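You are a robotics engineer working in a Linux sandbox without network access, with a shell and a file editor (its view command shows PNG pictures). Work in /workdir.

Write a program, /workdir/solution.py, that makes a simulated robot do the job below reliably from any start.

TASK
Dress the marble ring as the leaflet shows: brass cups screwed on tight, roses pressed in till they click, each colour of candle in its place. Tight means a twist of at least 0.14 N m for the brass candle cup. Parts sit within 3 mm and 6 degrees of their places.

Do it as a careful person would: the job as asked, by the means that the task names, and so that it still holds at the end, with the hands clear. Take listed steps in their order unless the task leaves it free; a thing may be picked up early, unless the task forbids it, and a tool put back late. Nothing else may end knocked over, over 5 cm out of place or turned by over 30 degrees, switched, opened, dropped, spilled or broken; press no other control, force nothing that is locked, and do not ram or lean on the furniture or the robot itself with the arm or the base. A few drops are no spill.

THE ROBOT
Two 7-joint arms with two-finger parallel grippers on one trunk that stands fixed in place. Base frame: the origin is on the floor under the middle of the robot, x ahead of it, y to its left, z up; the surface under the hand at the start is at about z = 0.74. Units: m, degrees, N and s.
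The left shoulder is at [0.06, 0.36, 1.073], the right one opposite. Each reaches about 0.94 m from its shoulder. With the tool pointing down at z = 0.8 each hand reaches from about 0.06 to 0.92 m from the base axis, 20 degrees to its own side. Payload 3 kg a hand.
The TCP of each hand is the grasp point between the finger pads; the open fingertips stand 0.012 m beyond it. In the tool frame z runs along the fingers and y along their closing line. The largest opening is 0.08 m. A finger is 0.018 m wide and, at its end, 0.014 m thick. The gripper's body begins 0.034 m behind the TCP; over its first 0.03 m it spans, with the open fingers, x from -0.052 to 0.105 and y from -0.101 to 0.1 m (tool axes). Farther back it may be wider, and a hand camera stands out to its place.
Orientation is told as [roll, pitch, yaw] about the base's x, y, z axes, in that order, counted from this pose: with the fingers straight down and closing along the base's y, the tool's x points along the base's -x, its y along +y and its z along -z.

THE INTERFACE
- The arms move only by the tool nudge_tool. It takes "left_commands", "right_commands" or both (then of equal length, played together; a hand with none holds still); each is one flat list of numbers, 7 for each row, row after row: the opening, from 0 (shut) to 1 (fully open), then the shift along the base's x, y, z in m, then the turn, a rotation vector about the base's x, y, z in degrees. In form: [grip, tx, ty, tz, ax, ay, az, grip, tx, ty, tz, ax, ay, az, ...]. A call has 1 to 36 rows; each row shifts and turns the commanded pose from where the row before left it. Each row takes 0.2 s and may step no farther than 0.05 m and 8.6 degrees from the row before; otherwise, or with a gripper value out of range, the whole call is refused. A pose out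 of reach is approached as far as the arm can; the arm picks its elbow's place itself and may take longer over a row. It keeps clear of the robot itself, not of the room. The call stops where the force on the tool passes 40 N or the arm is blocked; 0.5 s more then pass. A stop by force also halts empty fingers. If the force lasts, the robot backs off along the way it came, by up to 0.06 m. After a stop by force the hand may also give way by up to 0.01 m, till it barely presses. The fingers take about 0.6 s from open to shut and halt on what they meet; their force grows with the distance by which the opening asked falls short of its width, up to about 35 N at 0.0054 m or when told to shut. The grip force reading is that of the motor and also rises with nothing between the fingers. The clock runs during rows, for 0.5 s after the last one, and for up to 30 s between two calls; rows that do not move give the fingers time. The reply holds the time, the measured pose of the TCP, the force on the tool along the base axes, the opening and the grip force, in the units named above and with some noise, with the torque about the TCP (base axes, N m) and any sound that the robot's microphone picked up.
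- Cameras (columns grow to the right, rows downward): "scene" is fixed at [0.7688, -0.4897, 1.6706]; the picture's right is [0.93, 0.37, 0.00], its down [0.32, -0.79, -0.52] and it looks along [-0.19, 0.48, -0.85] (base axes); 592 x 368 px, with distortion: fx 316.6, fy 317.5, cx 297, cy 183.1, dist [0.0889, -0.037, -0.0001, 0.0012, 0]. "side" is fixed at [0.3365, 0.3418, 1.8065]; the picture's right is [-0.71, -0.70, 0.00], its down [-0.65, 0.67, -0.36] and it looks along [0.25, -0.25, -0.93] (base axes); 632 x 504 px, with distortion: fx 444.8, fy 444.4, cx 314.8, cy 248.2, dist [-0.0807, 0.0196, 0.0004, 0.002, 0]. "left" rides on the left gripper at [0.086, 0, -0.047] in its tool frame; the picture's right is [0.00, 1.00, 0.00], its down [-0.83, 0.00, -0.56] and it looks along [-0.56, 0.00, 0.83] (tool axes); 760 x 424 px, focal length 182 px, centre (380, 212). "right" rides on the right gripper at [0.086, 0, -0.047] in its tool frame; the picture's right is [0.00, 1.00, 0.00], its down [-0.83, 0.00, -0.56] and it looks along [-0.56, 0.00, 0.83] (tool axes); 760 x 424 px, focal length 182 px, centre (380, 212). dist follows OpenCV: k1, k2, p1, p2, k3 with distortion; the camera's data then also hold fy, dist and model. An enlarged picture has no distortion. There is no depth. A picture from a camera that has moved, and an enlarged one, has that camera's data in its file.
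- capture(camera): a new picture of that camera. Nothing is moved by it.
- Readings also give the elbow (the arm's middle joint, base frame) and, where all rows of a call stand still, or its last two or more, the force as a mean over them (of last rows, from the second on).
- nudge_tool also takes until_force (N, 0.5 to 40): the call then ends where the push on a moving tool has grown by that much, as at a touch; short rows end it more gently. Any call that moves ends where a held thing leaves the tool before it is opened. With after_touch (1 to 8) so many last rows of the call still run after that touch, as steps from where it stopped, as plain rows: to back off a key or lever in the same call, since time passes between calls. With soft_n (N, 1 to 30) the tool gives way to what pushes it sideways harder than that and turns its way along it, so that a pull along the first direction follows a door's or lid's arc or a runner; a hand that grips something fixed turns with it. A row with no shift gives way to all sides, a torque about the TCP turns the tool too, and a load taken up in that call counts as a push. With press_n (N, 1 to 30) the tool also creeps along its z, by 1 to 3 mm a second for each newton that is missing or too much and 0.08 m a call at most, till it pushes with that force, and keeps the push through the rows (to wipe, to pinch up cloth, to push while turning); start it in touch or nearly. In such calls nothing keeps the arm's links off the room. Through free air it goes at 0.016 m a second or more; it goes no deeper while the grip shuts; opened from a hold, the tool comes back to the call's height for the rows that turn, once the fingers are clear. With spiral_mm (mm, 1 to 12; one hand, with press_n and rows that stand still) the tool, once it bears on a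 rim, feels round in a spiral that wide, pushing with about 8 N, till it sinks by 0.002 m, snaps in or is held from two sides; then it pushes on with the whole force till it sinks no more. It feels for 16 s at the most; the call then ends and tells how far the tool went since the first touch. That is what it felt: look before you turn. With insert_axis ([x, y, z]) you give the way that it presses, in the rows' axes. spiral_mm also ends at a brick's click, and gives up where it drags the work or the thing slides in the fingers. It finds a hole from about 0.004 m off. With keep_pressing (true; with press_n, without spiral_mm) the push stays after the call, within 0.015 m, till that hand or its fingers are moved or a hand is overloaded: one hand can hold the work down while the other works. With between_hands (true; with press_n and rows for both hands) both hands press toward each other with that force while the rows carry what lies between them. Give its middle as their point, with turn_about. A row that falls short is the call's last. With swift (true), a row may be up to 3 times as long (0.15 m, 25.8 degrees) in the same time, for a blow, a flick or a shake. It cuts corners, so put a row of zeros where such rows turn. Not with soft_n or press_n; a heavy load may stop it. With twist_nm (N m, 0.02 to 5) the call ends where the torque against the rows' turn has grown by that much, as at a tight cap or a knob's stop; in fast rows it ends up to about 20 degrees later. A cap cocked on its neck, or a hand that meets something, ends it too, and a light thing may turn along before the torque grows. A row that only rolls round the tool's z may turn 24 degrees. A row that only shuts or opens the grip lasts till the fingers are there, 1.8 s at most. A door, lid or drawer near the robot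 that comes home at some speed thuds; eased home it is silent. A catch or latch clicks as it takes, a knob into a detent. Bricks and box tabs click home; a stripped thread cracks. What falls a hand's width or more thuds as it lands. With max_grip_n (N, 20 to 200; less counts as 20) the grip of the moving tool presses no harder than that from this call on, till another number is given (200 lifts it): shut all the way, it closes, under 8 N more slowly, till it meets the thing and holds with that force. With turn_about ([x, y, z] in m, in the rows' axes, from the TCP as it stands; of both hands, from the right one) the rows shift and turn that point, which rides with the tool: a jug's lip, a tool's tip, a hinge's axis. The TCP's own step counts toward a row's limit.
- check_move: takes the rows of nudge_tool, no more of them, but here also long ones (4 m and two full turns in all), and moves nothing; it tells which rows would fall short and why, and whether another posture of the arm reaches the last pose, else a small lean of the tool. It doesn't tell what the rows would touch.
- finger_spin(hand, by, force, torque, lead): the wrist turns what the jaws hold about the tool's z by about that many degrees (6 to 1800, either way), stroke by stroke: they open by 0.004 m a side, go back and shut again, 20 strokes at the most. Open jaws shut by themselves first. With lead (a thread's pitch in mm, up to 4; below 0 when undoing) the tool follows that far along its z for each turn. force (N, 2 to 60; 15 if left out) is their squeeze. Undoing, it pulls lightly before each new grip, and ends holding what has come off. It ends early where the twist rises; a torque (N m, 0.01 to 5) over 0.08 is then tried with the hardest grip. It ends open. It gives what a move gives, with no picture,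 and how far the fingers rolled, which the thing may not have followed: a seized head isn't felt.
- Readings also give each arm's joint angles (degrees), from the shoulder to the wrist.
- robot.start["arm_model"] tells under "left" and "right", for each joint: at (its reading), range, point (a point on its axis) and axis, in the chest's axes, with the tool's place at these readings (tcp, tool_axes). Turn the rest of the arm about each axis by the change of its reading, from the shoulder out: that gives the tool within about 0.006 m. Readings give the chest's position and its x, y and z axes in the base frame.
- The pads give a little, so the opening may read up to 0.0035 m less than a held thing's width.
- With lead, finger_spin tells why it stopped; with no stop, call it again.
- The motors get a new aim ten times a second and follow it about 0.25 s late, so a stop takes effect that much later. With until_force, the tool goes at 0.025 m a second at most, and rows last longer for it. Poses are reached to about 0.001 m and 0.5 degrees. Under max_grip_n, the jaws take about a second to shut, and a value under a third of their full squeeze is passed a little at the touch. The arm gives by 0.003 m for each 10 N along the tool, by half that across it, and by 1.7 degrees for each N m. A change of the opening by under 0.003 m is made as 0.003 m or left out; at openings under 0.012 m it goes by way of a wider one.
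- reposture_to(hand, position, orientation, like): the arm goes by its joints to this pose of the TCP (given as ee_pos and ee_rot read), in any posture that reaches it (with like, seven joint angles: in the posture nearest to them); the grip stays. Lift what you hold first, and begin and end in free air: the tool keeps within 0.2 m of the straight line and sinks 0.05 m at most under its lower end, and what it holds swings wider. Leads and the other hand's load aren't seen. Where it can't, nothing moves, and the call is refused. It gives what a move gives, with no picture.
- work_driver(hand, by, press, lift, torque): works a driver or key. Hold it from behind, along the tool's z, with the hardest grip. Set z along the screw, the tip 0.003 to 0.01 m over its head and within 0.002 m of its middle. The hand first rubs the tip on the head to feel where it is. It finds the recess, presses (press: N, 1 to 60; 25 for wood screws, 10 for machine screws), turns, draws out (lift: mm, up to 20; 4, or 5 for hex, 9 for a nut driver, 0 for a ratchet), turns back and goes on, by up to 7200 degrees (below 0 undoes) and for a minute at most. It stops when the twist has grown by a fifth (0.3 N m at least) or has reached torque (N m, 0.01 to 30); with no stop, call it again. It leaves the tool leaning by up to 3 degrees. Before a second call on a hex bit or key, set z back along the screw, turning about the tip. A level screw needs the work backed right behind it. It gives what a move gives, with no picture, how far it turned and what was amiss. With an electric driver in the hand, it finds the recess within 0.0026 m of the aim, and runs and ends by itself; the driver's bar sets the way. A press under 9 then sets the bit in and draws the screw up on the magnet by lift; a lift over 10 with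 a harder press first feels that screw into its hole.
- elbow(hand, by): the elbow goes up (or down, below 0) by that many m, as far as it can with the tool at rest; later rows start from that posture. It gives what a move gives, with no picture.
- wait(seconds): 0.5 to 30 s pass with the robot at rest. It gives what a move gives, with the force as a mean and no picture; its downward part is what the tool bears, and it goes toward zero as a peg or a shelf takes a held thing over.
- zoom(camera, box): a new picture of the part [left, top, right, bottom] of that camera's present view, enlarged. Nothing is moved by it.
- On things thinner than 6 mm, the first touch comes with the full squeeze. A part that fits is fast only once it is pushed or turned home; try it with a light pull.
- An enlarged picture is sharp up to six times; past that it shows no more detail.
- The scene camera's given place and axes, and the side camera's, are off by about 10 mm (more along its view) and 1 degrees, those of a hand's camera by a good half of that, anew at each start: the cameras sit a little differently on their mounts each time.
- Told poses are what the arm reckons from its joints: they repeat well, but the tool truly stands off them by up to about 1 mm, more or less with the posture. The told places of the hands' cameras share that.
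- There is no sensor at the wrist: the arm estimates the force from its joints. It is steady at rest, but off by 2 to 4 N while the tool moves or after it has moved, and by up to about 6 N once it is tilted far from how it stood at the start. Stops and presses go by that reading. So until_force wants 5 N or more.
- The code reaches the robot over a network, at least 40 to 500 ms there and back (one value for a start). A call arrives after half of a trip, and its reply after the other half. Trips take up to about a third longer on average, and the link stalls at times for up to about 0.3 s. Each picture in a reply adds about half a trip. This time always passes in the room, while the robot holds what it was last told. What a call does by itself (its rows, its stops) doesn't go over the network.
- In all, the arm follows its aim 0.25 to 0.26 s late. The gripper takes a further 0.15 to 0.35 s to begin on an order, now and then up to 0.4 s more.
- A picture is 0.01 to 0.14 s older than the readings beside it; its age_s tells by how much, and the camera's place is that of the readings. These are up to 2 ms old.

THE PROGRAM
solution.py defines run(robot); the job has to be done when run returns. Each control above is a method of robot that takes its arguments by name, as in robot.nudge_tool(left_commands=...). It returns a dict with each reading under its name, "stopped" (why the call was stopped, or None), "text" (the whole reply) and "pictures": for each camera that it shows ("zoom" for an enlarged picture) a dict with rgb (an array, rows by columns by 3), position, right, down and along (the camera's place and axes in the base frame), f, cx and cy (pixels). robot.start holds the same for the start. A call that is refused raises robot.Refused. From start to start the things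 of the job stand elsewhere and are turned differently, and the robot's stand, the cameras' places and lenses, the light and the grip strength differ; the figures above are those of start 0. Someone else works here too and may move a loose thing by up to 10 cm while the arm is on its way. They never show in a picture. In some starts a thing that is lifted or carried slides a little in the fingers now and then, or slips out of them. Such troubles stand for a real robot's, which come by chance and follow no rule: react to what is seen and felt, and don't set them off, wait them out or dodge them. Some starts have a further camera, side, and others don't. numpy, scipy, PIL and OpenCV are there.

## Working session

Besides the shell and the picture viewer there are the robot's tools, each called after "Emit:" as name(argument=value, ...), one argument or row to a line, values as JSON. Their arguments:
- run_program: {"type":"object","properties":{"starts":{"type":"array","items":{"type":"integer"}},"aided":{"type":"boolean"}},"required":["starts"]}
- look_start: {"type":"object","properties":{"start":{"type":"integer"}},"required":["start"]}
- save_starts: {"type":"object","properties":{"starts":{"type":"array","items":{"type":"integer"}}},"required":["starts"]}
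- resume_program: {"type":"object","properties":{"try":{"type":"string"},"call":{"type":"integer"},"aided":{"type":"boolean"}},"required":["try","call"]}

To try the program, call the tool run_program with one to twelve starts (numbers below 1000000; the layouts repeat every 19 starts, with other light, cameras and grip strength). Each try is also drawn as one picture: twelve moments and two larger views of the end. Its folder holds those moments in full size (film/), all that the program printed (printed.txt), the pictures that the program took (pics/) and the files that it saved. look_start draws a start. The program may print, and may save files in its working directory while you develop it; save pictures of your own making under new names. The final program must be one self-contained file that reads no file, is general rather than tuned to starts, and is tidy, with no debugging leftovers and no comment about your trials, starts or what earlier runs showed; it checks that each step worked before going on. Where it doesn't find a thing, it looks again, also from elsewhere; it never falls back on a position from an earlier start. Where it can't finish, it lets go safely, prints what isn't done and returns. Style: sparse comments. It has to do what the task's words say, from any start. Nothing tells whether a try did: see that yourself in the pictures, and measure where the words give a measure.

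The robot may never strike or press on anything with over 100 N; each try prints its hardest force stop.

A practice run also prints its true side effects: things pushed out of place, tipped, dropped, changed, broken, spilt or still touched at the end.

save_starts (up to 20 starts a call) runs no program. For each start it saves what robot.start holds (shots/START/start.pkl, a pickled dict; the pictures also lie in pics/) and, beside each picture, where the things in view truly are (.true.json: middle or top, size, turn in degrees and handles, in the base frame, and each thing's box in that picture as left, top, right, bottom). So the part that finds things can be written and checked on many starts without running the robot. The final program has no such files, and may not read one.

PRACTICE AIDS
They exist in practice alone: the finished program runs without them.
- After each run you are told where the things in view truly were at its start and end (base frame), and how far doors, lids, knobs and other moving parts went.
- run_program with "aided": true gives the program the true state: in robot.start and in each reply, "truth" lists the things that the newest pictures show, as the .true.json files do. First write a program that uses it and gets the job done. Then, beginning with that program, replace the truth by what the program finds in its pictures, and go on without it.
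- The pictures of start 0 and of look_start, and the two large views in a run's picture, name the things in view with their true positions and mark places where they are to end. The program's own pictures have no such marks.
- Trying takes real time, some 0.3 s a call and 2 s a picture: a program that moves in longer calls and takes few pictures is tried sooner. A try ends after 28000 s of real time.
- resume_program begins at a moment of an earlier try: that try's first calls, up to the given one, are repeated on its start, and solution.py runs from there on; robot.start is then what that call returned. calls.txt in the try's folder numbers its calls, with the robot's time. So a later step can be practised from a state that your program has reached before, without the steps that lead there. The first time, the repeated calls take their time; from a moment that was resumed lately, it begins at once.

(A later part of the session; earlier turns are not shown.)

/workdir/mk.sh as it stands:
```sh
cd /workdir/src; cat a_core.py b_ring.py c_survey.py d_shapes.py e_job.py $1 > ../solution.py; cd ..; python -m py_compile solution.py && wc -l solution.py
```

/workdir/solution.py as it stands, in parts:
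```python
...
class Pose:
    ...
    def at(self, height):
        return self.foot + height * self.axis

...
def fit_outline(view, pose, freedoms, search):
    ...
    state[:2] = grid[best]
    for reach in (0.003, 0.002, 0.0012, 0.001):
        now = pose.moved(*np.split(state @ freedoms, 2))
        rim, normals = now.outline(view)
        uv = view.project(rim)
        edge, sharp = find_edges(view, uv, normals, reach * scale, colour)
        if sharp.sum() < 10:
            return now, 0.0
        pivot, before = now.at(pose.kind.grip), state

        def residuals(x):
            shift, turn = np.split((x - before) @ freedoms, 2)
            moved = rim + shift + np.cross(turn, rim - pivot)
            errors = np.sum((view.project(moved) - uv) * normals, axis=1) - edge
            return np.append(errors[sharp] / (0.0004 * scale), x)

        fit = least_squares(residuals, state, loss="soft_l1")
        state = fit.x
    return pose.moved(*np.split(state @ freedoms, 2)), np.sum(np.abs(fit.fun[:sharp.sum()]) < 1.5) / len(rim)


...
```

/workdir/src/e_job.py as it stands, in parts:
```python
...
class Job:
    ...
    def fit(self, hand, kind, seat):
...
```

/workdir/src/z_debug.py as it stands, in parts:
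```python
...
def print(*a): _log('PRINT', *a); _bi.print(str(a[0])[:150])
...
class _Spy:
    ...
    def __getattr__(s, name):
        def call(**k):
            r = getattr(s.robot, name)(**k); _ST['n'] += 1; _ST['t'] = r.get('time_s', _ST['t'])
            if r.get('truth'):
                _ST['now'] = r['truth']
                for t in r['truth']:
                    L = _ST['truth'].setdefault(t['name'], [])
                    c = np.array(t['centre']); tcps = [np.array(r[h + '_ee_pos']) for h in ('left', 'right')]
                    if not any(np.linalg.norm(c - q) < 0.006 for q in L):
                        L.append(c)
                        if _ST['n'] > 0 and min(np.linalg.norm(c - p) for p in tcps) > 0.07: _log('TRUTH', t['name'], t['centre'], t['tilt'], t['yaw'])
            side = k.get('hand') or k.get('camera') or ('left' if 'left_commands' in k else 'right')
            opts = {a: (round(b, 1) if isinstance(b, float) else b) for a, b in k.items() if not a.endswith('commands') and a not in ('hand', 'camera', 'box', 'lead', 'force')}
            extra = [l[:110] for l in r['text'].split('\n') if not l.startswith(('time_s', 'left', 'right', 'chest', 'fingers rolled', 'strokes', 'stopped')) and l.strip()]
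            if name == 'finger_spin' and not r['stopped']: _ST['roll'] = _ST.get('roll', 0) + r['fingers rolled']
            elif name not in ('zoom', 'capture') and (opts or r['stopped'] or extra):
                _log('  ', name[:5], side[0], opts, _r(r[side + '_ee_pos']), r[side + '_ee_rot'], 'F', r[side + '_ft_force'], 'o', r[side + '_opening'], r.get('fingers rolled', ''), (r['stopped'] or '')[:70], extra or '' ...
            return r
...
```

Emit:
run_program(
  starts=[0,1,2,3,4,5],
  aided=true,
)

```text
start 0: the program crashed; ended at 3 s after 2 calls; force stops 0; side effects: none; picture: runs/014_start0/film.png
truly, at the start (base frame, m): red dinner candle middle [0.488, -0.057, 0.776], turned -133.0 degrees; yellow dinner candle middle [0.666, -0.12, 0.796], turned -72.0 degrees; green dinner candle middle [0.717, -0.28, 0.806], turned -72.0 degrees; purple dinner candle middle [0.683, -0.173, 0.816], turned -72.0 degrees; brass candle cup middle [0.654, 0.186, 0.755], turned 174.0 degrees; brass candle cup middle [0.657, 0.341, 0.755], turned -123.0 degrees; brass candle cup middle [0.649, -0.386, 0.755], turned -143.0 degrees; brass candle cup middle [0.818, -0.275, 0.755], turned 80.0 degrees; pink wax rose middle [0.721, 0.507, 0.757], turned 48.0 degrees; pink wax rose middle [0.659, 0.434, 0.757], turned 80.0 degrees; pink wax rose middle [0.502, 0.197, 0.757], turned 166.0 degrees; pink wax rose middle [0.615, 0.26, 0.757], turned -11.0 degrees; candle block middle [0.692, -0.2, 0.757], turned -72.0 degrees; rose rack middle [0.73, 0.3, 0.75], turned -90.0 degrees; yellow wax cake wedge middle [0.625, -0.465, 0.763], turned 110.0 degrees; marble ring middle [0.684, 0.04, 0.756], turned -90.0 degrees
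truly, at the end (base frame, m): red dinner candle middle [0.488, -0.057, 0.776], turned -133.0 degrees; yellow dinner candle middle [0.666, -0.12, 0.796], turned -72.0 degrees; green dinner candle middle [0.717, -0.28, 0.806], turned -72.0 degrees; purple dinner candle middle [0.683, -0.173, 0.816], turned -72.0 degrees; brass candle cup middle [0.654, 0.186, 0.755], turned 174.0 degrees; brass candle cup middle [0.657, 0.341, 0.755], turned -123.0 degrees; brass candle cup middle [0.649, -0.386, 0.755], turned -143.0 degrees; brass candle cup middle [0.818, -0.275, 0.755], turned 80.0 degrees; pink wax rose middle [0.721, 0.507, 0.757], turned 48.0 degrees; pink wax rose middle [0.659, 0.434, 0.757], turned 80.0 degrees; pink wax rose middle [0.502, 0.197, 0.757], turned 166.0 degrees; pink wax rose middle [0.615, 0.26, 0.757], turned -11.0 degrees; rose rack middle [0.73, 0.3, 0.75], turned -90.0 degrees; marble ring middle [0.684, 0.04, 0.756], turned -90.0 degrees; yellow wax cake wedge middle [0.625, -0.465, 0.763], turned 110.0 degrees; pink wax cake wedge middle [0.62, -0.565, 0.763], turned 80.0 degrees
Traceback (most recent call last):
  File "solution.py", line 1107, in run
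    try: _run0(_Spy(robot))
         ~~~~~^^^^^^^^^^^^^
  File "solution.py", line 1041, in run
    job.dress()
    ~~~~~~~~~^^
  File "solution.py", line 1028, in dress
    self.calibrate(hand)
    ~~~~~~~~~~~~~~^^^^^^
  File "solution.py", line 1089, in g
    try: out = f(self, *a, **k)
               ~^^^^^^^^^^^^^^^
  File "solution.py", line 714, in calibrate
    ring = self.seek_ring(hand)
  File "solution.py", line 705, in seek_ring
    ring = find_ring(hand.capture(), near, 0.3)
                     ~~~~~~~~~~~~^^
  File "solution.py", line 252, in capture
    return self.view(self.robot.capture(camera=self.side)["pictures"][self.side])
                     ~~~~~~~~~~~~~~~~~~^^^^^^^^^^^^^^^^^^
  File "solution.py", line 1066, in call
    c = np.array(t['centre']); tcps = [np.array(r[h + '_ee_pos']) for h in ('left', 'right')]
                                                ~^^^^^^^^^^^^^^^
KeyError: 'left_ee_pos'

start 1: the program crashed; ended at 3 s after 2 calls; force stops 0; side effects: none; picture: runs/014_start1/film.png
truly, at the start (base frame, m): red dinner candle middle [0.657, -0.206, 0.776], turned 136.0 degrees; yellow dinner candle middle [0.535, -0.163, 0.796], turned -94.0 degrees; green dinner candle middle [0.525, -0.331, 0.806], turned -94.0 degrees; purple dinner candle middle [0.532, -0.219, 0.816], turned -94.0 degrees; brass candle cup middle [0.395, 0.076, 0.755], turned 84.0 degrees; brass candle cup middle [0.433, 0.263, 0.755], turned -47.0 degrees; brass candle cup middle [0.424, 0.016, 0.755], turned 57.0 degrees; brass candle cup middle [0.759, -0.308, 0.755], turned -169.0 degrees; pink wax rose middle [0.526, 0.37, 0.757], turned 156.0 degrees; pink wax rose middle [0.736, 0.311, 0.757], turned 87.0 degrees; pink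 wax rose middle [0.425, 0.188, 0.757], turned 107.0 degrees; pink wax rose middle [0.655, 0.462, 0.757], turned 3.0 degrees; rose rack middle [0.63, 0.3, 0.75], turned -90.0 degrees; candle block middle [0.53, -0.247, 0.757], turned -94.0 degrees; cream centre candle middle [0.625, -0.46, 0.785], turned -90.0 degrees; marble ring middle [0.584, 0.04, 0.756], turned -90.0 degrees
truly, at the end (base frame, m): red dinner candle middle [0.657, -0.206, 0.776], turned 136.0 degrees; yellow dinner candle middle [0.535, -0.163, 0.796], turned -94.0 degrees; green dinner candle middle [0.525, -0.331, 0.806], turned -94.0 degrees; purple dinner candle middle [0.532, -0.219, 0.816], turned -94.0 degrees; brass candle cup middle [0.395, 0.076, 0.755], turned 84.0 degrees; brass candle cup middle [0.433, 0.263, 0.755], turned -47.0 degrees; brass candle cup middle [0.424, 0.016, 0.755], turned 57.0 degrees; brass candle cup middle [0.759, -0.308, 0.755], turned -169.0 degrees; pink wax rose middle [0.526, 0.37, 0.757], turned 156.0 degrees; pink wax rose middle [0.736, 0.311, 0.757], turned 87.0 degrees; pink wax rose middle [0.425, 0.188, 0.757], turned 107.0 degrees; pink wax rose middle [0.655, 0.462, 0.757], turned 3.0 degrees; rose rack middle [0.63, 0.3, 0.75], turned -90.0 degrees; yellow wax cake wedge middle [0.525, -0.465, 0.763], turned 110.0 degrees; pink wax cake wedge middle [0.52, -0.565, 0.763], turned 80.0 degrees; marble ring middle [0.584, 0.04, 0.756], turned -90.0 degrees
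Traceback (most recent call last):
  File "solution.py", line 1107, in run
    try: _run0(_Spy(robot))
         ~~~~~^^^^^^^^^^^^^
  File "solution.py", line 1041, in run
    job.dress()
    ~~~~~~~~~^^
  File "solution.py", line 1028, in dress
    self.calibrate(hand)
    ~~~~~~~~~~~~~~^^^^^^
  File "solution.py", line 1089, in g
    try: out = f(self, *a, **k)
               ~^^^^^^^^^^^^^^^
  File "solution.py", line 714, in calibrate
    ring = self.seek_ring(hand)
  File "solution.py", line 705, in seek_ring
    ring = find_ring(hand.capture(), near, 0.3)
                     ~~~~~~~~~~~~^^
  File "solution.py", line 252, in capture
    return self.view(self.robot.capture(camera=self.side)["pictures"][self.side])
                     ~~~~~~~~~~~~~~~~~~^^^^^^^^^^^^^^^^^^
  File "solution.py", line 1066, in call
    c = np.array(t['centre']); tcps = [np.array(r[h + '_ee_pos']) for h in ('left', 'right')]
                                                ~^^^^^^^^^^^^^^^
KeyError: 'left_ee_pos'

start 2: the program crashed; ended at 3 s after 2 calls; force stops 0; side effects: none; picture: runs/014_start2/film.png
truly, at the start (base frame, m): red dinner candle middle [0.543, 0.004, 0.776], turned 92.0 degrees; yellow dinner candle middle [0.628, -0.125, 0.796], turned -73.0 degrees; green dinner candle middle [0.677, -0.286, 0.806], turned -73.0 degrees; purple dinner candle middle [0.645, -0.179, 0.816], turned -73.0 degrees; brass candle cup middle [0.846, 0.269, 0.755], turned 118.0 degrees; brass candle cup middle [0.804, 0.199, 0.755], turned -25.0 degrees; brass candle cup middle [0.464, -0.134, 0.755], turned -108.0 degrees; brass candle cup middle [0.641, -0.397, 0.755], turned 79.0 degrees; pink wax rose middle [0.542, 0.279, 0.757], turned 121.0 degrees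; pink wax rose middle [0.67, 0.291, 0.757], turned 165.0 degrees; pink wax rose middle [0.59, 0.391, 0.757], turned -172.0 degrees; pink wax rose middle [0.621, 0.187, 0.757], turned 56.0 degrees; candle block middle [0.653, -0.206, 0.757], turned -73.0 degrees; rose rack middle [0.73, 0.3, 0.75], turned -90.0 degrees; marble ring middle [0.684, 0.04, 0.756], turned -90.0 degrees; yellow wax cake wedge middle [0.625, -0.465, 0.763], turned 110.0 degrees
truly, at the end (base frame, m): red dinner candle middle [0.543, 0.004, 0.776], turned 92.0 degrees; yellow dinner candle middle [0.628, -0.125, 0.796], turned -73.0 degrees; green dinner candle middle [0.677, -0.286, 0.806], turned -73.0 degrees; purple dinner candle middle [0.645, -0.179, 0.816], turned -73.0 degrees; brass candle cup middle [0.846, 0.269, 0.755], turned 118.0 degrees; brass candle cup middle [0.804, 0.199, 0.755], turned -25.0 degrees; brass candle cup middle [0.464, -0.134, 0.755], turned -108.0 degrees; brass candle cup middle [0.641, -0.397, 0.755], turned 79.0 degrees; pink wax rose middle [0.542, 0.279, 0.757], turned 121.0 degrees; pink wax rose middle [0.67, 0.291, 0.757], turned 165.0 degrees; pink wax rose middle [0.59, 0.391, 0.757], turned -172.0 degrees; pink wax rose middle [0.621, 0.187, 0.757], turned 56.0 degrees; rose rack middle [0.73, 0.3, 0.75], turned -90.0 degrees; marble ring middle [0.684, 0.04, 0.756], turned -90.0 degrees; yellow wax cake wedge middle [0.625, -0.465, 0.763], turned 110.0 degrees; pink wax cake wedge middle [0.62, -0.565, 0.763], turned 80.0 degrees
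Traceback (most recent call last):
  File "solution.py", line 1107, in run
    try: _run0(_Spy(robot))
         ~~~~~^^^^^^^^^^^^^
  File "solution.py", line 1041, in run
    job.dress()
    ~~~~~~~~~^^
  File "solution.py", line 1028, in dress
    self.calibrate(hand)
    ~~~~~~~~~~~~~~^^^^^^
  File "solution.py", line 1089, in g
    try: out = f(self, *a, **k)
               ~^^^^^^^^^^^^^^^
  File "solution.py", line 714, in calibrate
    ring = self.seek_ring(hand)
  File "solution.py", line 705, in seek_ring
    ring = find_ring(hand.capture(), near, 0.3)
                     ~~~~~~~~~~~~^^
  File "solution.py", line 252, in capture
    return self.view(self.robot.capture(camera=self.side)["pictures"][self.side])
                     ~~~~~~~~~~~~~~~~~~^^^^^^^^^^^^^^^^^^
  File "solution.py", line 1066, in call
    c = np.array(t['centre']); tcps = [np.array(r[h + '_ee_pos']) for h in ('left', 'right')]
                                                ~^^^^^^^^^^^^^^^
KeyError: 'left_ee_pos'

start 3: the program crashed; ended at 3 s after 2 calls; force stops 0; side effects: none; picture: runs/014_start3/film.png
truly, at the start (base frame, m): red dinner candle middle [0.708, -0.231, 0.776], turned -47.0 degrees; yellow dinner candle middle [0.601, -0.17, 0.796], turned -85.0 degrees; green dinner candle middle [0.617, -0.338, 0.806], turned -85.0 degrees; purple dinner candle middle [0.607, -0.226, 0.816], turned -85.0 degrees; brass candle cup middle [0.43, 0.23, 0.755], turned 50.0 degrees; brass candle cup middle [0.675, 0.451, 0.755], turned -155.0 degrees; brass candle cup middle [0.747, -0.356, 0.755], turned -140.0 degrees; brass candle cup middle [0.516, -0.252, 0.755], turned 70.0 degrees; pink wax rose middle [0.486, 0.275, 0.757], turned 13.0 degrees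; pink wax rose middle [0.814, 0.317, 0.757], turned -21.0 degrees; pink wax rose middle [0.499, 0.222, 0.757], turned -94.0 degrees; pink wax rose middle [0.733, 0.143, 0.757], turned -26.0 degrees; rose rack middle [0.63, 0.25, 0.75], turned -90.0 degrees; yellow wax cake wedge middle [0.525, -0.515, 0.763], turned 110.0 degrees; candle block middle [0.609, -0.254, 0.757], turned -85.0 degrees; cream centre candle middle [0.625, -0.51, 0.785], turned -90.0 degrees
truly, at the end (base frame, m): red dinner candle middle [0.708, -0.231, 0.776], turned -47.0 degrees; yellow dinner candle middle [0.601, -0.17, 0.796], turned -85.0 degrees; green dinner candle middle [0.617, -0.338, 0.806], turned -85.0 degrees; purple dinner candle middle [0.607, -0.226, 0.816], turned -85.0 degrees; brass candle cup middle [0.43, 0.23, 0.755], turned 50.0 degrees; brass candle cup middle [0.675, 0.451, 0.755], turned -155.0 degrees; brass candle cup middle [0.747, -0.356, 0.755], turned -140.0 degrees; brass candle cup middle [0.516, -0.252, 0.755], turned 70.0 degrees; pink wax rose middle [0.486, 0.275, 0.757], turned 13.0 degrees; pink wax rose middle [0.814, 0.317, 0.757], turned -21.0 degrees; pink wax rose middle [0.499, 0.222, 0.757], turned -94.0 degrees; pink wax rose middle [0.733, 0.143, 0.757], turned -26.0 degrees; rose rack middle [0.63, 0.25, 0.75], turned -90.0 degrees; yellow wax cake wedge middle [0.525, -0.515, 0.763], turned 110.0 degrees; marble ring middle [0.584, -0.01, 0.756], turned -90.0 degrees; pink wax cake wedge middle [0.52, -0.615, 0.763], turned 80.0 degrees
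Traceback (most recent call last):
  File "solution.py", line 1107, in run
    try: _run0(_Spy(robot))
         ~~~~~^^^^^^^^^^^^^
  File "solution.py", line 1041, in run
    job.dress()
    ~~~~~~~~~^^
  File "solution.py", line 1028, in dress
    self.calibrate(hand)
    ~~~~~~~~~~~~~~^^^^^^
  File "solution.py", line 1089, in g
    try: out = f(self, *a, **k)
               ~^^^^^^^^^^^^^^^
  File "solution.py", line 714, in calibrate
    ring = self.seek_ring(hand)
  File "solution.py", line 705, in seek_ring
    ring = find_ring(hand.capture(), near, 0.3)
                     ~~~~~~~~~~~~^^
  File "solution.py", line 252, in capture
    return self.view(self.robot.capture(camera=self.side)["pictures"][self.side])
                     ~~~~~~~~~~~~~~~~~~^^^^^^^^^^^^^^^^^^
  File "solution.py", line 1066, in call
    c = np.array(t['centre']); tcps = [np.array(r[h + '_ee_pos']) for h in ('left', 'right')]
                                                ~^^^^^^^^^^^^^^^
KeyError: 'left_ee_pos'

start 4: the program crashed; ended at 2 s after 2 calls; force stops 0; side effects: none; picture: runs/014_start4/film.png
truly, at the start (base frame, m): red dinner candle middle [0.502, -0.199, 0.776], turned -143.0 degrees; yellow dinner candle middle [0.678, -0.175, 0.796], turned -103.0 degrees; green dinner candle middle [0.641, -0.339, 0.806], turned -103.0 degrees; purple dinner candle middle [0.666, -0.23, 0.816], turned -103.0 degrees; brass candle cup middle [0.701, 0.172, 0.755], turned -149.0 degrees; brass candle cup middle [0.514, 0.138, 0.755], turned -129.0 degrees; brass candle cup middle [0.465, -0.283, 0.755], turned 132.0 degrees; brass candle cup middle [0.791, -0.325, 0.755], turned -107.0 degrees; pink wax rose middle [0.562, 0.214, 0.757], turned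 -122.0 degrees; pink wax rose middle [0.38, 0.023, 0.757], turned 85.0 degrees; pink wax rose middle [0.448, 0.15, 0.757], turned 117.0 degrees; pink wax rose middle [0.74, 0.315, 0.757], turned 130.0 degrees; yellow wax cake wedge middle [0.525, -0.515, 0.763], turned 110.0 degrees; marble ring middle [0.584, -0.01, 0.756], turned -90.0 degrees; cream centre candle middle [0.625, -0.51, 0.785], turned -90.0 degrees; rose rack middle [0.63, 0.25, 0.75], turned -90.0 degrees
truly, at the end (base frame, m): red dinner candle middle [0.502, -0.199, 0.776], turned -143.0 degrees; yellow dinner candle middle [0.678, -0.175, 0.796], turned -103.0 degrees; green dinner candle middle [0.641, -0.339, 0.806], turned -103.0 degrees; purple dinner candle middle [0.666, -0.23, 0.816], turned -103.0 degrees; brass candle cup middle [0.701, 0.172, 0.755], turned -149.0 degrees; brass candle cup middle [0.514, 0.138, 0.755], turned -129.0 degrees; brass candle cup middle [0.465, -0.283, 0.755], turned 132.0 degrees; brass candle cup middle [0.791, -0.325, 0.755], turned -107.0 degrees; pink wax rose middle [0.562, 0.214, 0.757], turned -122.0 degrees; pink wax rose middle [0.38, 0.023, 0.757], turned 85.0 degrees; pink wax rose middle [0.448, 0.15, 0.757], turned 117.0 degrees; pink wax rose middle [0.74, 0.315, 0.757], turned 130.0 degrees; marble ring middle [0.584, -0.01, 0.756], turned -90.0 degrees; rose rack middle [0.63, 0.25, 0.75], turned -90.0 degrees; yellow wax cake wedge middle [0.525, -0.515, 0.763], turned 110.0 degrees; pink wax cake wedge middle [0.52, -0.615, 0.763], turned 80.0 degrees
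Traceback (most recent call last):
  File "solution.py", line 1107, in run
    try: _run0(_Spy(robot))
         ~~~~~^^^^^^^^^^^^^
  File "solution.py", line 1041, in run
    job.dress()
    ~~~~~~~~~^^
  File "solution.py", line 1028, in dress
    self.calibrate(hand)
    ~~~~~~~~~~~~~~^^^^^^
  File "solution.py", line 1089, in g
    try: out = f(self, *a, **k)
               ~^^^^^^^^^^^^^^^
  File "solution.py", line 714, in calibrate
    ring = self.seek_ring(hand)
  File "solution.py", line 705, in seek_ring
    ring = find_ring(hand.capture(), near, 0.3)
                     ~~~~~~~~~~~~^^
  File "solution.py", line 252, in capture
    return self.view(self.robot.capture(camera=self.side)["pictures"][self.side])
                     ~~~~~~~~~~~~~~~~~~^^^^^^^^^^^^^^^^^^
  File "solution.py", line 1066, in call
    c = np.array(t['centre']); tcps = [np.array(r[h + '_ee_pos']) for h in ('left', 'right')]
                                                ~^^^^^^^^^^^^^^^
KeyError: 'left_ee_pos'

start 5: the program crashed; ended at 2 s after 2 calls; force stops 0; side effects: none; picture: runs/014_start5/film.png
truly, at the start (base frame, m): red dinner candle middle [0.549, -0.277, 0.776], turned 86.0 degrees; yellow dinner candle middle [0.651, -0.117, 0.796], turned -96.0 degrees; green dinner candle middle [0.635, -0.285, 0.806], turned -96.0 degrees; purple dinner candle middle [0.646, -0.173, 0.816], turned -96.0 degrees; brass candle cup middle [0.727, 0.236, 0.755], turned -121.0 degrees; brass candle cup middle [0.417, 0.287, 0.755], turned -172.0 degrees; brass candle cup middle [0.681, -0.052, 0.755], turned -110.0 degrees; brass candle cup middle [0.72, -0.175, 0.755], turned -139.0 degrees; pink wax rose middle [0.41, 0.178, 0.757], turned 143.0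 degrees; pink wax rose middle [0.506, 0.324, 0.757], turned -75.0 degrees; pink wax rose middle [0.589, 0.502, 0.757], turned 88.0 degrees; pink wax rose middle [0.765, 0.475, 0.757], turned 121.0 degrees; marble ring middle [0.584, 0.09, 0.756], turned -90.0 degrees; rose rack middle [0.63, 0.35, 0.75], turned -90.0 degrees; candle block middle [0.643, -0.201, 0.757], turned -96.0 degrees; leaflet middle [0.872, 0.077, 0.873], turned -92.0 degrees
truly, at the end (base frame, m): red dinner candle middle [0.549, -0.277, 0.776], turned 86.0 degrees; yellow dinner candle middle [0.651, -0.117, 0.796], turned -96.0 degrees; green dinner candle middle [0.635, -0.285, 0.806], turned -96.0 degrees; purple dinner candle middle [0.646, -0.173, 0.816], turned -96.0 degrees; brass candle cup middle [0.727, 0.236, 0.755], turned -121.0 degrees; brass candle cup middle [0.417, 0.287, 0.755], turned -172.0 degrees; brass candle cup middle [0.681, -0.052, 0.755], turned -110.0 degrees; brass candle cup middle [0.72, -0.175, 0.755], turned -139.0 degrees; pink wax rose middle [0.41, 0.178, 0.757], turned 143.0 degrees; pink wax rose middle [0.506, 0.324, 0.757], turned -75.0 degrees; pink wax rose middle [0.589, 0.502, 0.757], turned 88.0 degrees; pink wax rose middle [0.765, 0.475, 0.757], turned 121.0 degrees; marble ring middle [0.584, 0.09, 0.756], turned -90.0 degrees; rose rack middle [0.63, 0.35, 0.75], turned -90.0 degrees; yellow wax cake wedge middle [0.525, -0.415, 0.763], turned 110.0 degrees; pink wax cake wedge middle [0.52, -0.515, 0.763], turned 80.0 degrees
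Traceback (most recent call last):
  File "solution.py", line 1107, in run
    try: _run0(_Spy(robot))
         ~~~~~^^^^^^^^^^^^^
  File "solution.py", line 1041, in run
    job.dress()
    ~~~~~~~~~^^
  File "solution.py", line 1028, in dress
    self.calibrate(hand)
    ~~~~~~~~~~~~~~^^^^^^
  File "solution.py", line 1089, in g
    try: out = f(self, *a, **k)
               ~^^^^^^^^^^^^^^^
  File "solution.py", line 714, in calibrate
    ring = self.seek_ring(hand)
  File "solution.py", line 705, in seek_ring
    ring = find_ring(hand.capture(), near, 0.3)
                     ~~~~~~~~~~~~^^
  File "solution.py", line 252, in capture
    return self.view(self.robot.capture(camera=self.side)["pictures"][self.side])
                     ~~~~~~~~~~~~~~~~~~^^^^^^^^^^^^^^^^^^
  File "solution.py", line 1066, in call
    c = np.array(t['centre']); tcps = [np.array(r[h + '_ee_pos']) for h in ('left', 'right')]
                                                ~^^^^^^^^^^^^^^^
KeyError: 'left_ee_pos'
```

```bash
cd /workdir; python - <<'E'
s=open('src/z_debug.py').read()
s=s.replace("tcps = [np.array(r[h + '_ee_pos']) for h in ('left', 'right')]","tcps = _ST.get('tcps', [np.zeros(3)])")
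s=s.replace("            if r.get('truth'):","            if 'left_ee_pos' in r: _ST['tcps'] = [np.array(r[h + '_ee_pos']) for h in ('left', 'right')]\n            if r.get('truth'):")
s=s.replace("(round(b, 1) if","(round(float(b), 1) if")
open('src/z_debug.py','w').write(s)
E
sh mk.sh z_debug.py; rm -rf runs/014*
```

```text
1110 solution.py
```

Emit:
run_program(
  starts=[1],
  aided=true,
)

```text
start 1: the program ran to its end; ended at 1324 s after 492 calls; force stops 0; side effects: none; picture: runs/015_start1/film.png
truly, at the start (base frame, m): red dinner candle middle [0.657, -0.206, 0.776], turned 136.0 degrees; yellow dinner candle middle [0.535, -0.163, 0.796], turned -94.0 degrees; green dinner candle middle [0.525, -0.331, 0.806], turned -94.0 degrees; purple dinner candle middle [0.532, -0.219, 0.816], turned -94.0 degrees; brass candle cup middle [0.395, 0.076, 0.755], turned 84.0 degrees; brass candle cup middle [0.433, 0.263, 0.755], turned -47.0 degrees; brass candle cup middle [0.424, 0.016, 0.755], turned 57.0 degrees; brass candle cup middle [0.759, -0.308, 0.755], turned -169.0 degrees; pink wax rose middle [0.526, 0.37, 0.757], turned 156.0 degrees; pink wax rose middle [0.736, 0.311, 0.757], turned 87.0 degrees; pink wax rose middle [0.425, 0.188, 0.757], turned 107.0 degrees; pink wax rose middle [0.655, 0.462, 0.757], turned 3.0 degrees; rose rack middle [0.63, 0.3, 0.75], turned -90.0 degrees; candle block middle [0.53, -0.247, 0.757], turned -94.0 degrees; cream centre candle middle [0.625, -0.46, 0.785], turned -90.0 degrees; marble ring middle [0.584, 0.04, 0.756], turned -90.0 degrees
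truly, at the end (base frame, m): red dinner candle middle [0.528, 0.095, 0.813], turned 170.0 degrees; yellow dinner candle middle [0.639, 0.094, 0.823], turned -134.0 degrees; green dinner candle middle [0.636, -0.017, 0.833], turned -127.0 degrees; purple dinner candle middle [0.526, -0.015, 0.843], turned -155.0 degrees; brass candle cup middle [0.529, 0.096, 0.779], turned 113.0 degrees; brass candle cup middle [0.639, 0.094, 0.779], turned -47.0 degrees; brass candle cup middle [0.526, -0.015, 0.779], turned 62.0 degrees; brass candle cup middle [0.637, -0.017, 0.779], turned -177.0 degrees; pink wax rose middle [0.581, -0.039, 0.769], turned 163.0 degrees; pink wax rose middle [0.661, 0.038, 0.769], turned 50.0 degrees; pink wax rose middle [0.505, 0.041, 0.769], turned 19.0 degrees; pink wax rose middle [0.584, 0.117, 0.769], turned -59.0 degrees; yellow wax cake wedge middle [0.525, -0.465, 0.763], turned 110.0 degrees; pink wax cake wedge middle [0.52, -0.565, 0.763], turned 80.0 degrees; cream centre candle middle [0.625, -0.46, 0.785], turned -90.0 degrees; candle block middle [0.53, -0.247, 0.757], turned -94.0 degrees
the cup is not where it was; looking again
The ring is dressed.
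```

```bash
cd /workdir; d=$(ls -d runs/*_start1 | tail -1); grep -v -E "^ *[0-9]+ +[0-9]+ +(nudge|finge)" $d/o.txt | cut -c1-150
```

```text
  1    2 TRUTH yellow wax cake wedge [0.525, -0.465, 0.763] 0 110.0
  1    2 TRUTH pink wax cake wedge [0.52, -0.565, 0.763] 0 80.0
  3    6 TRUTH leaflet [0.822, 0.009, 0.873] 0 -95.0
 15   28 calibrate ('left', [-1.9, -3.3, 6.0, -5.2, -0.6, 4.3], [589.7, 40.4, 764.0], np.float64(-180.0))
 30   60 calibrate ('right', [-1.2, -3.9, 7.9, 1.5, -5.0, 0.6], [589.6, 39.7, 764.0], np.float64(-180.1))
 32   66 study_leaflet [1, 3, 5, 7]
 55  116 TRUTH brown wax cake wedge [0.625, -0.56, 0.763] 0 60.0
 58  123 take_survey [('cup', [396.0, 76.0, 740.0], 1.0), ('cup', [425.0, 16.0, 740.0], 1.0), ('cup', [433.0, 263.0, 740.0], 1.0), ('cup', [758.0, -30
 62  139 gauge_height [589.6, 39.7, 764.0]
 64  142 fit cup  q 1.00 moved [0.3, 0.2, 0.0] tilt 0.0 ('err', [0.7, 0.5, 0.0], 0)
 67  147 fit cup  q 0.96 moved [0.4, 0.1, 0.0] tilt 0.0 ('err', [1.1, 0.6, 0.0], 0)
 72  154 pick ('left', 'cup', [433.0, 263.0, 740.0], 40, 0.0298)
 74  158 fit stud  q 0.86 moved [0.0, 0.0, 0.0] tilt 0.0 
 74  158 aim (5, [0.0, 0.0, 0.0])
 75  158 fit cup held q 0.87 moved [-0.3, -0.2, 1.3] tilt 0.5 ('err', [0.8, 0.7, 0.3], 0)
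 81  174 insert (5, [1.6, 40.6, 100.0])
 83  175 fit cup  q 0.94 moved [-1.9, 2.0, 0.0] tilt 0.0 ('err', [2.0, 0.7, 0.0], 0)
110  320 screw ('rolled', 1103.0)
113  323 fit cup  q 0.96 moved [-1.0, 1.0, 0.0] tilt 0.0 ('err', [0.9, 0.7, 0.0], 0)
119  329 fit cup  q 0.90 moved [2.2, 1.3, 0.0] tilt 0.0 ('err', [0.2, 0.9, 0.0], 0)
119  329 find_ring_again ([587.7, 40.3, 764.0], np.float64(180.2))
119  329 fit ('DONE', 'cup', 5)
122  338 fit cup  q 0.98 moved [1.1, -0.1, 0.0] tilt 0.0 ('err', [-0.2, -0.3, 0.0], 0)
125  343 fit cup  q 1.00 moved [-0.1, 0.2, 0.0] tilt 0.0 ('err', [-0.4, -0.1, 0.0], 0)
130  352 pick ('right', 'cup', [758.0, -308.0, 740.0], 44, 0.0298)
132  357 fit stud  q 0.97 moved [-0.9, -1.3, 0.0] tilt 0.0 
132  357 aim (3, [-0.9, -1.3, 0.0])
133  357 fit cup held q 0.86 moved [0.9, 0.9, 0.2] tilt 0.9 ('err', [0.0, 0.9, -0.3], 0)
139  371 insert (3, [1.9, 35.6, 85.0])
141  373 fit cup  q 0.99 moved [1.0, 0.6, 0.0] tilt 0.0 ('err', [0.1, 0.7, 0.0], 0)
171  537 screw ('rolled', 1029.0)
174  540 fit cup  q 0.99 moved [0.8, 0.1, 0.0] tilt 0.0 ('err', [-0.0, 0.2, 0.0], 0)
180  546 fit cup  q 0.88 moved [-0.1, -1.4, 0.0] tilt 0.0 ('err', [-0.2, -0.1, 0.0], 0)
180  546 fit cup  q 0.86 moved [0.8, -1.3, 0.0] tilt 0.0 ('err', [0.4, 0.2, 0.0], 0)
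180  546 find_ring_again ([587.6, 39.3, 764.0], np.float64(-180.3))
180  546 fit ('DONE', 'cup', 3)
183  556 fit cup  q 0.97 moved [0.7, -0.1, 0.0] tilt 0.0 ('err', [1.3, -0.4, 0.0], 0)
186  560 fit cup  q 0.70 moved [0.7, -0.6, 0.0] tilt 0.0 ('err', [2.0, -1.0, 0.0], 0)
191  569 pick ('left', 'cup', [396.0, 76.0, 740.0], -30, 0.0296)
193  572 fit stud  q 0.93 moved [0.0, 0.0, 0.0] tilt 0.0 
193  572 aim (7, [0.0, 0.0, 0.0])
194  572 fit cup held q 0.94 moved [-0.4, 0.3, 1.2] tilt 0.2 ('err', [1.0, -0.1, 0.3], 0)
200  586 insert (7, [1.0, 0.7, 150.0])
202  588 fit cup  q 0.96 moved [-0.7, -0.4, 0.0] tilt 0.0 ('err', [0.9, 0.3, 0.0], 0)
222  726 screw ('rolled', 1053.0)
225  729 fit cup  q 1.00 moved [-2.0, -1.2, 0.0] tilt 0.0 ('err', [0.7, -0.5, 0.0], 0)
229  735 fit cup  q 0.84 moved [3.1, 1.7, 0.0] tilt 0.0 ('err', [0.8, 0.8, 0.0], 0)
229  735 fit cup  q 0.90 moved [2.4, 1.6, 0.0] tilt 0.0 ('err', [1.1, 1.1, 0.0], 0)
229  735 fit cup  q 0.70 moved [1.9, 0.6, 0.0] tilt 0.0 ('err', [0.4, 1.0, 0.0], 0)
229  735 find_ring_again ([585.9, 40.3, 764.0], np.float64(180.5))
229  735 fit ('DONE', 'cup', 7)
231  739 fit cup  q 1.00 moved [0.8, -0.2, 0.0] tilt 0.0 ('err', [1.4, 0.1, 0.0], 0)
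233  743 TRUTH brass candle cup [0.353, 0.023, 0.755] 0 62.0
234  743 fit cup  q 0.00 moved [0.0, 0.0, 0.0] tilt 0.0 ('err', [72.4, -6.9, 0.0], 0)
234  743 pick TROUBLE the cup is not where it was
234  743 PRINT the cup is not where it was; looking again
262  806 take_survey [('cup', [354.0, 23.0, 740.0], 1.0), ('yell', [535.0, -164.0, 750.0], 1.0), ('rose', [425.0, 189.0, 740.0], 1.0), ('rose', [525.0
265  815 fit cup  q 0.98 moved [-0.1, 0.3, 0.0] tilt 0.0 ('err', [1.2, -0.0, 0.0], 0)
268  820 fit cup  q 0.94 moved [0.6, -0.4, 0.0] tilt 0.0 ('err', [1.8, -0.4, 0.0], 0)
271  825 pick ('left', 'cup', [354.0, 23.0, 740.0], 1, 0.0298)
273  828 fit stud  q 0.97 moved [-0.3, -0.6, 0.0] tilt 0.0 
273  828 aim (1, [-0.3, -0.6, 0.0])
274  828 fit cup held q 0.88 moved [-0.9, -0.1, 0.7] tilt 0.3 ('err', [1.3, -0.3, 0.2], 1)
280  842 TRUTH brass candle cup [0.639, 0.095, 0.779] 0 -46.0
280  842 TRUTH marble ring [0.578, 0.04, 0.756] 0 -90.0
280  842 insert (1, [1.1, 1.5, 150.0])
282  844 fit cup  q 0.96 moved [-1.0, 0.5, 0.0] tilt 0.0 ('err', [1.0, -0.4, 0.0], 0)
303  995 screw ('rolled', 1051.0)
306  998 fit cup  q 1.00 moved [-2.8, -0.3, 0.0] tilt 0.0 ('err', [0.2, -1.2, 0.0], 0)
310 1004 fit cup  q 0.69 moved [1.4, -0.4, 0.0] tilt 0.0 ('err', [-0.3, 0.2, 0.0], 0)
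310 1004 fit cup  q 0.88 moved [1.6, -0.5, 0.0] tilt 0.0 ('err', [0.3, 0.3, 0.0], 0)
310 1004 fit cup  q 0.89 moved [2.1, -0.4, 0.0] tilt 0.0 ('err', [0.5, 0.8, 0.0], 0)
310 1004 fit cup  q 0.77 moved [1.8, -0.1, 0.0] tilt 0.0 ('err', [-0.1, 0.8, 0.0], 0)
310 1004 find_ring_again ([583.4, 40.0, 764.0], np.float64(179.4))
310 1004 fit ('DONE', 'cup', 1)
312 1009 fit rose  q 0.98 moved [-0.3, -2.0, 0.0] tilt 0.0 ('err', [0.8, -0.3, -0.0], 0)
315 1014 fit rose  q 0.89 moved [1.6, -0.1, 0.0] tilt 0.0 ('err', [2.3, -0.4, -0.0], 0)
318 1019 pick ('left', 'rose', [737.0, 313.0, 740.0], -19, 0.029)
320 1024 aim (4, [0.5, -0.7, 0.0])
321 1024 fit rose held q 0.93 moved [-2.0, 2.6, -1.0] tilt 1.4 ('err', [-0.5, 0.6, 1.9], 0)
327 1037 insert (4, [7.8, -53.1, 0.0])
334 1047 fit rose  q 0.91 moved [0.2, -0.7, 0.0] tilt 0.0 ('err', [1.0, -1.2, 0.0], 0)
334 1047 fit ('DONE', 'rose', 4)
336 1053 fit rose  q 0.92 moved [0.2, -1.1, 0.0] tilt 0.0 ('err', [0.2, 0.6, -0.0], 0)
339 1057 fit rose  q 0.91 moved [0.8, 1.1, 0.0] tilt 0.0 ('err', [1.1, 1.7, -0.0], 0)
344 1065 pick ('left', 'rose', [655.0, 464.0, 740.0], 45, 0.0295)
346 1069 aim (6, [0.8, -0.4, 0.0])
347 1069 fit rose held q 0.92 moved [-3.1, 0.2, 1.0] tilt 0.6 ('err', [-1.0, -0.0, 1.8], 1)
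353 1081 insert (6, [0.1, -4.8, 0.0])
360 1091 fit rose  q 0.88 moved [0.2, -0.0, 0.0] tilt 0.0 ('err', [1.2, -0.4, 0.0], 0)
360 1091 fit ('DONE', 'rose', 6)
362 1096 fit rose  q 0.96 moved [1.1, -1.0, 0.0] tilt 0.0 ('err', [0.4, 0.4, -0.0], 0)
365 1101 fit rose  q 0.80 moved [1.3, 0.1, 0.0] tilt 0.0 ('err', [1.7, 0.5, -0.0], 0)
370 1108 pick ('left', 'rose', [525.0, 371.0, 740.0], 1, 0.0291)
372 1113 aim (2, [0.6, -0.4, 0.0])
373 1113 fit rose held q 0.87 moved [-2.4, -0.6, 3.1] tilt 0.8 ('err', [-0.9, -0.1, 1.6], 1)
379 1128 insert (2, [0.4, 7.7, 0.0])
386 1138 fit rose  q 0.89 moved [-0.8, 0.2, 0.0] tilt 0.0 ('err', [1.5, 0.7, 0.0], 0)
386 1138 fit ('DONE', 'rose', 2)
388 1142 fit rose  q 0.98 moved [0.9, -0.5, 0.0] tilt 0.0 ('err', [0.6, 0.3, 0.0], 0)
391 1146 fit rose  q 0.87 moved [1.7, -0.0, 0.0] tilt 0.0 ('err', [2.4, 0.2, 0.0], 0)
396 1153 pick ('left', 'rose', [425.0, 189.0, 740.0], 0, 0.0293)
398 1158 aim (0, [-0.7, -0.1, 0.0])
399 1158 fit rose held q 0.90 moved [-0.4, 2.3, 1.6] tilt 0.6 ('err', [0.3, 0.3, 1.7], 0)
401 1164 insert (0, [0.4, -85.6, 0.0])
407 1174 fit rose  q 0.96 moved [-0.0, -1.0, 0.0] tilt 0.0 ('err', [-0.4, -1.4, 0.0], 0)
407 1174 fit ('DONE', 'rose', 0)
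410 1182 fit purple candle  q 0.86 moved [1.2, 1.2, 0.0] tilt 0.0 ('err', [-0.0, 0.9, 0.5], 0)
413 1187 fit purple candle  q 0.89 moved [-0.3, -0.3, 0.0] tilt 0.0 ('err', [-0.3, 0.6, 0.5], 0)
418 1195 pick ('right', 'purple candle', [531.0, -219.0, 750.0], 62, 0.0202)
420 1199 fit cup  q 0.83 moved [-1.2, -0.1, 0.0] tilt 0.0 ('err', [0.5, 0.2, 0.0], 0)
420 1199 aim (1, [-1.2, -0.1, 0.0])
421 1199 fit purple candle held q 0.94 moved [0.8, -1.2, -0.1] tilt 0.6 ('err', [0.4, -0.1, 0.0], 0)
426 1210 insert (1, [0.0, 1.4, 0.0])
429 1213 fit purple candle  q 0.77 moved [3.1, -0.3, 0.0] tilt 0.0 ('err', [3.5, -0.0, -0.5], 0)
429 1213 fit ('DONE', 'purple candle', 1)
431 1217 fit green candle  q 0.83 moved [0.4, -0.4, 0.0] tilt 0.0 ('err', [-0.8, 0.0, 0.5], 0)
434 1222 fit green candle  q 0.92 moved [-1.7, -0.0, 0.0] tilt 0.0 ('err', [-2.5, 0.0, 0.5], 0)
438 1229 pick ('right', 'green candle', [524.0, -331.0, 750.0], -1, 0.0204)
440 1233 fit cup  q 0.84 moved [-1.2, -1.5, 0.0] tilt 0.0 ('err', [-0.2, -0.2, 0.0], 0)
440 1233 aim (3, [-1.2, -1.5, 0.0])
441 1233 fit green candle held q 0.94 moved [1.4, -1.6, -0.9] tilt 1.0 ('err', [-0.9, -0.3, -0.3], 0)
446 1244 insert (3, [0.1, -34.2, 0.0])
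449 1247 fit green candle  q 0.76 moved [-0.9, 0.2, 0.0] tilt 0.0 ('err', [-0.2, -0.0, -0.5], 0)
449 1247 fit ('DONE', 'green candle', 3)
451 1251 fit yellow candle  q 0.86 moved [-0.5, 0.1, 0.0] tilt 0.0 ('err', [-0.7, -0.5, 0.5], 0)
454 1256 fit yellow candle  q 0.96 moved [-1.3, 0.0, 0.0] tilt 0.0 ('err', [-2.1, -0.5, 0.5], 0)
459 1264 pick ('right', 'yellow candle', [535.0, -164.0, 750.0], 2, 0.0202)
461 1268 fit cup  q 0.96 moved [-0.1, -1.7, 0.0] tilt 0.0 ('err', [-0.1, -1.1, 0.0], 0)
461 1268 aim (5, [-0.1, -1.7, 0.0])
462 1268 fit yellow candle held q 0.96 moved [3.2, -2.2, -0.1] tilt 2.4 ('err', [-1.2, 0.3, -0.3], 1)
467 1279 insert (5, [0.6, -36.9, 0.0])
470 1283 fit yellow candle  q 0.72 moved [-0.6, 0.5, 0.0] tilt 0.0 ('err', [-0.7, -0.6, -0.5], 0)
470 1283 fit ('DONE', 'yellow candle', 5)
472 1287 fit red candle  q 0.74 moved [-0.5, 0.3, 0.0] tilt 0.0 ('err', [-1.1, -0.1, 0.5], 0)
475 1292 fit red candle  q 0.88 moved [1.5, -0.4, 0.0] tilt 0.0 ('err', [0.4, -0.5, 0.5], 0)
480 1300 pick ('right', 'red candle', [656.0, -206.0, 740.0], -1, 0.0198)
482 1304 fit cup  q 0.93 moved [0.0, 0.0, 0.0] tilt 0.0 ('err', [-0.2, -0.3, 0.0], 0)
482 1304 aim (7, [0.0, 0.0, 0.0])
483 1304 fit red candle held q 0.92 moved [-0.0, 0.6, 0.2] tilt 0.9 ('err', [0.9, 0.2, -0.4], 1)
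488 1315 insert (7, [0.6, 34.2, 0.0])
491 1318 fit red candle  q 0.63 moved [-0.5, -0.5, 0.0] tilt 0.0 ('err', [0.2, 0.2, -0.5], 0)
491 1318 fit ('DONE', 'red candle', 7)
491 1318 PRINT The ring is dressed.
```

```bash
cd /workdir; python - <<'E'
def sub(path,*pairs):
    s=open(path).read()
    for a,b in pairs:
        assert a in s,a
        s=s.replace(a,b)
    open(path,'w').write(s)
open('ed.py','w').write('''def sub(path,*pairs):
    s=open('src/'+path+'.py').read()
    for a,b in pairs:
        assert s.count(a)==1,(s.count(a),a)
        s=s.replace(a,b)
    open('src/'+path+'.py','w').write(s)
''')
sub('src/d_shapes.py',
("        pivot, before = now.at(pose.kind.grip), state\n","        pivot = now.at(pose.kind.grip)\n"),
("np.split((x - before) @ freedoms, 2)","np.split(x @ freedoms, 2)"),
("(0.0004 * scale), x)","(0.0004 * scale), state + x)"),
("""residuals, state, loss="soft_l1")
        state = fit.x""","""residuals, np.zeros_like(state), loss="soft_l1")
        state = state + fit.x"""))
E
cat > sm.py <<'E'
import sys,glob,re,numpy as np
for d in sorted(glob.glob('runs/%s_start*'%sys.argv[1]),key=lambda d:int(d.split('start')[1])):
    if len(sys.argv)>2 and d.split('start')[1] not in sys.argv[2:]: continue
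    try: L=open(d+'/o.txt').read().split('\n')
    except OSError: print(d,'no log'); continue
    print('==',d,'done',sum("'DONE'" in l for l in L),'rolled',[int(float(x)) for x in re.findall(r"'rolled', ([\d.]+)",'\n'.join(L))])
    last=''
    for l in L:
        m=re.search(r"held q ([\d.]+) moved (\[.*?\]) tilt ([\d.]+)",l)
        odd=m and (np.linalg.norm(eval(m[2]))>5.5 or float(m[3])>3.5 or float(m[1])<0.6)
        if odd or re.search(r'PRINT|Error|hand_over|set_down|aim \(\d, None|left the tool|thud|crack|slid|NOTE',l) or ('TRUTH' in l and not re.search('cake|leaflet|cream',l) and int(l.split()[0])>62 and not re.search(r'ring.* 0 |0.779\]|0.769\]|0.8[1-4]3\]',l)): print(l[:210])
E
sh mk.sh z_debug.py
```

```text
1110 solution.py
```

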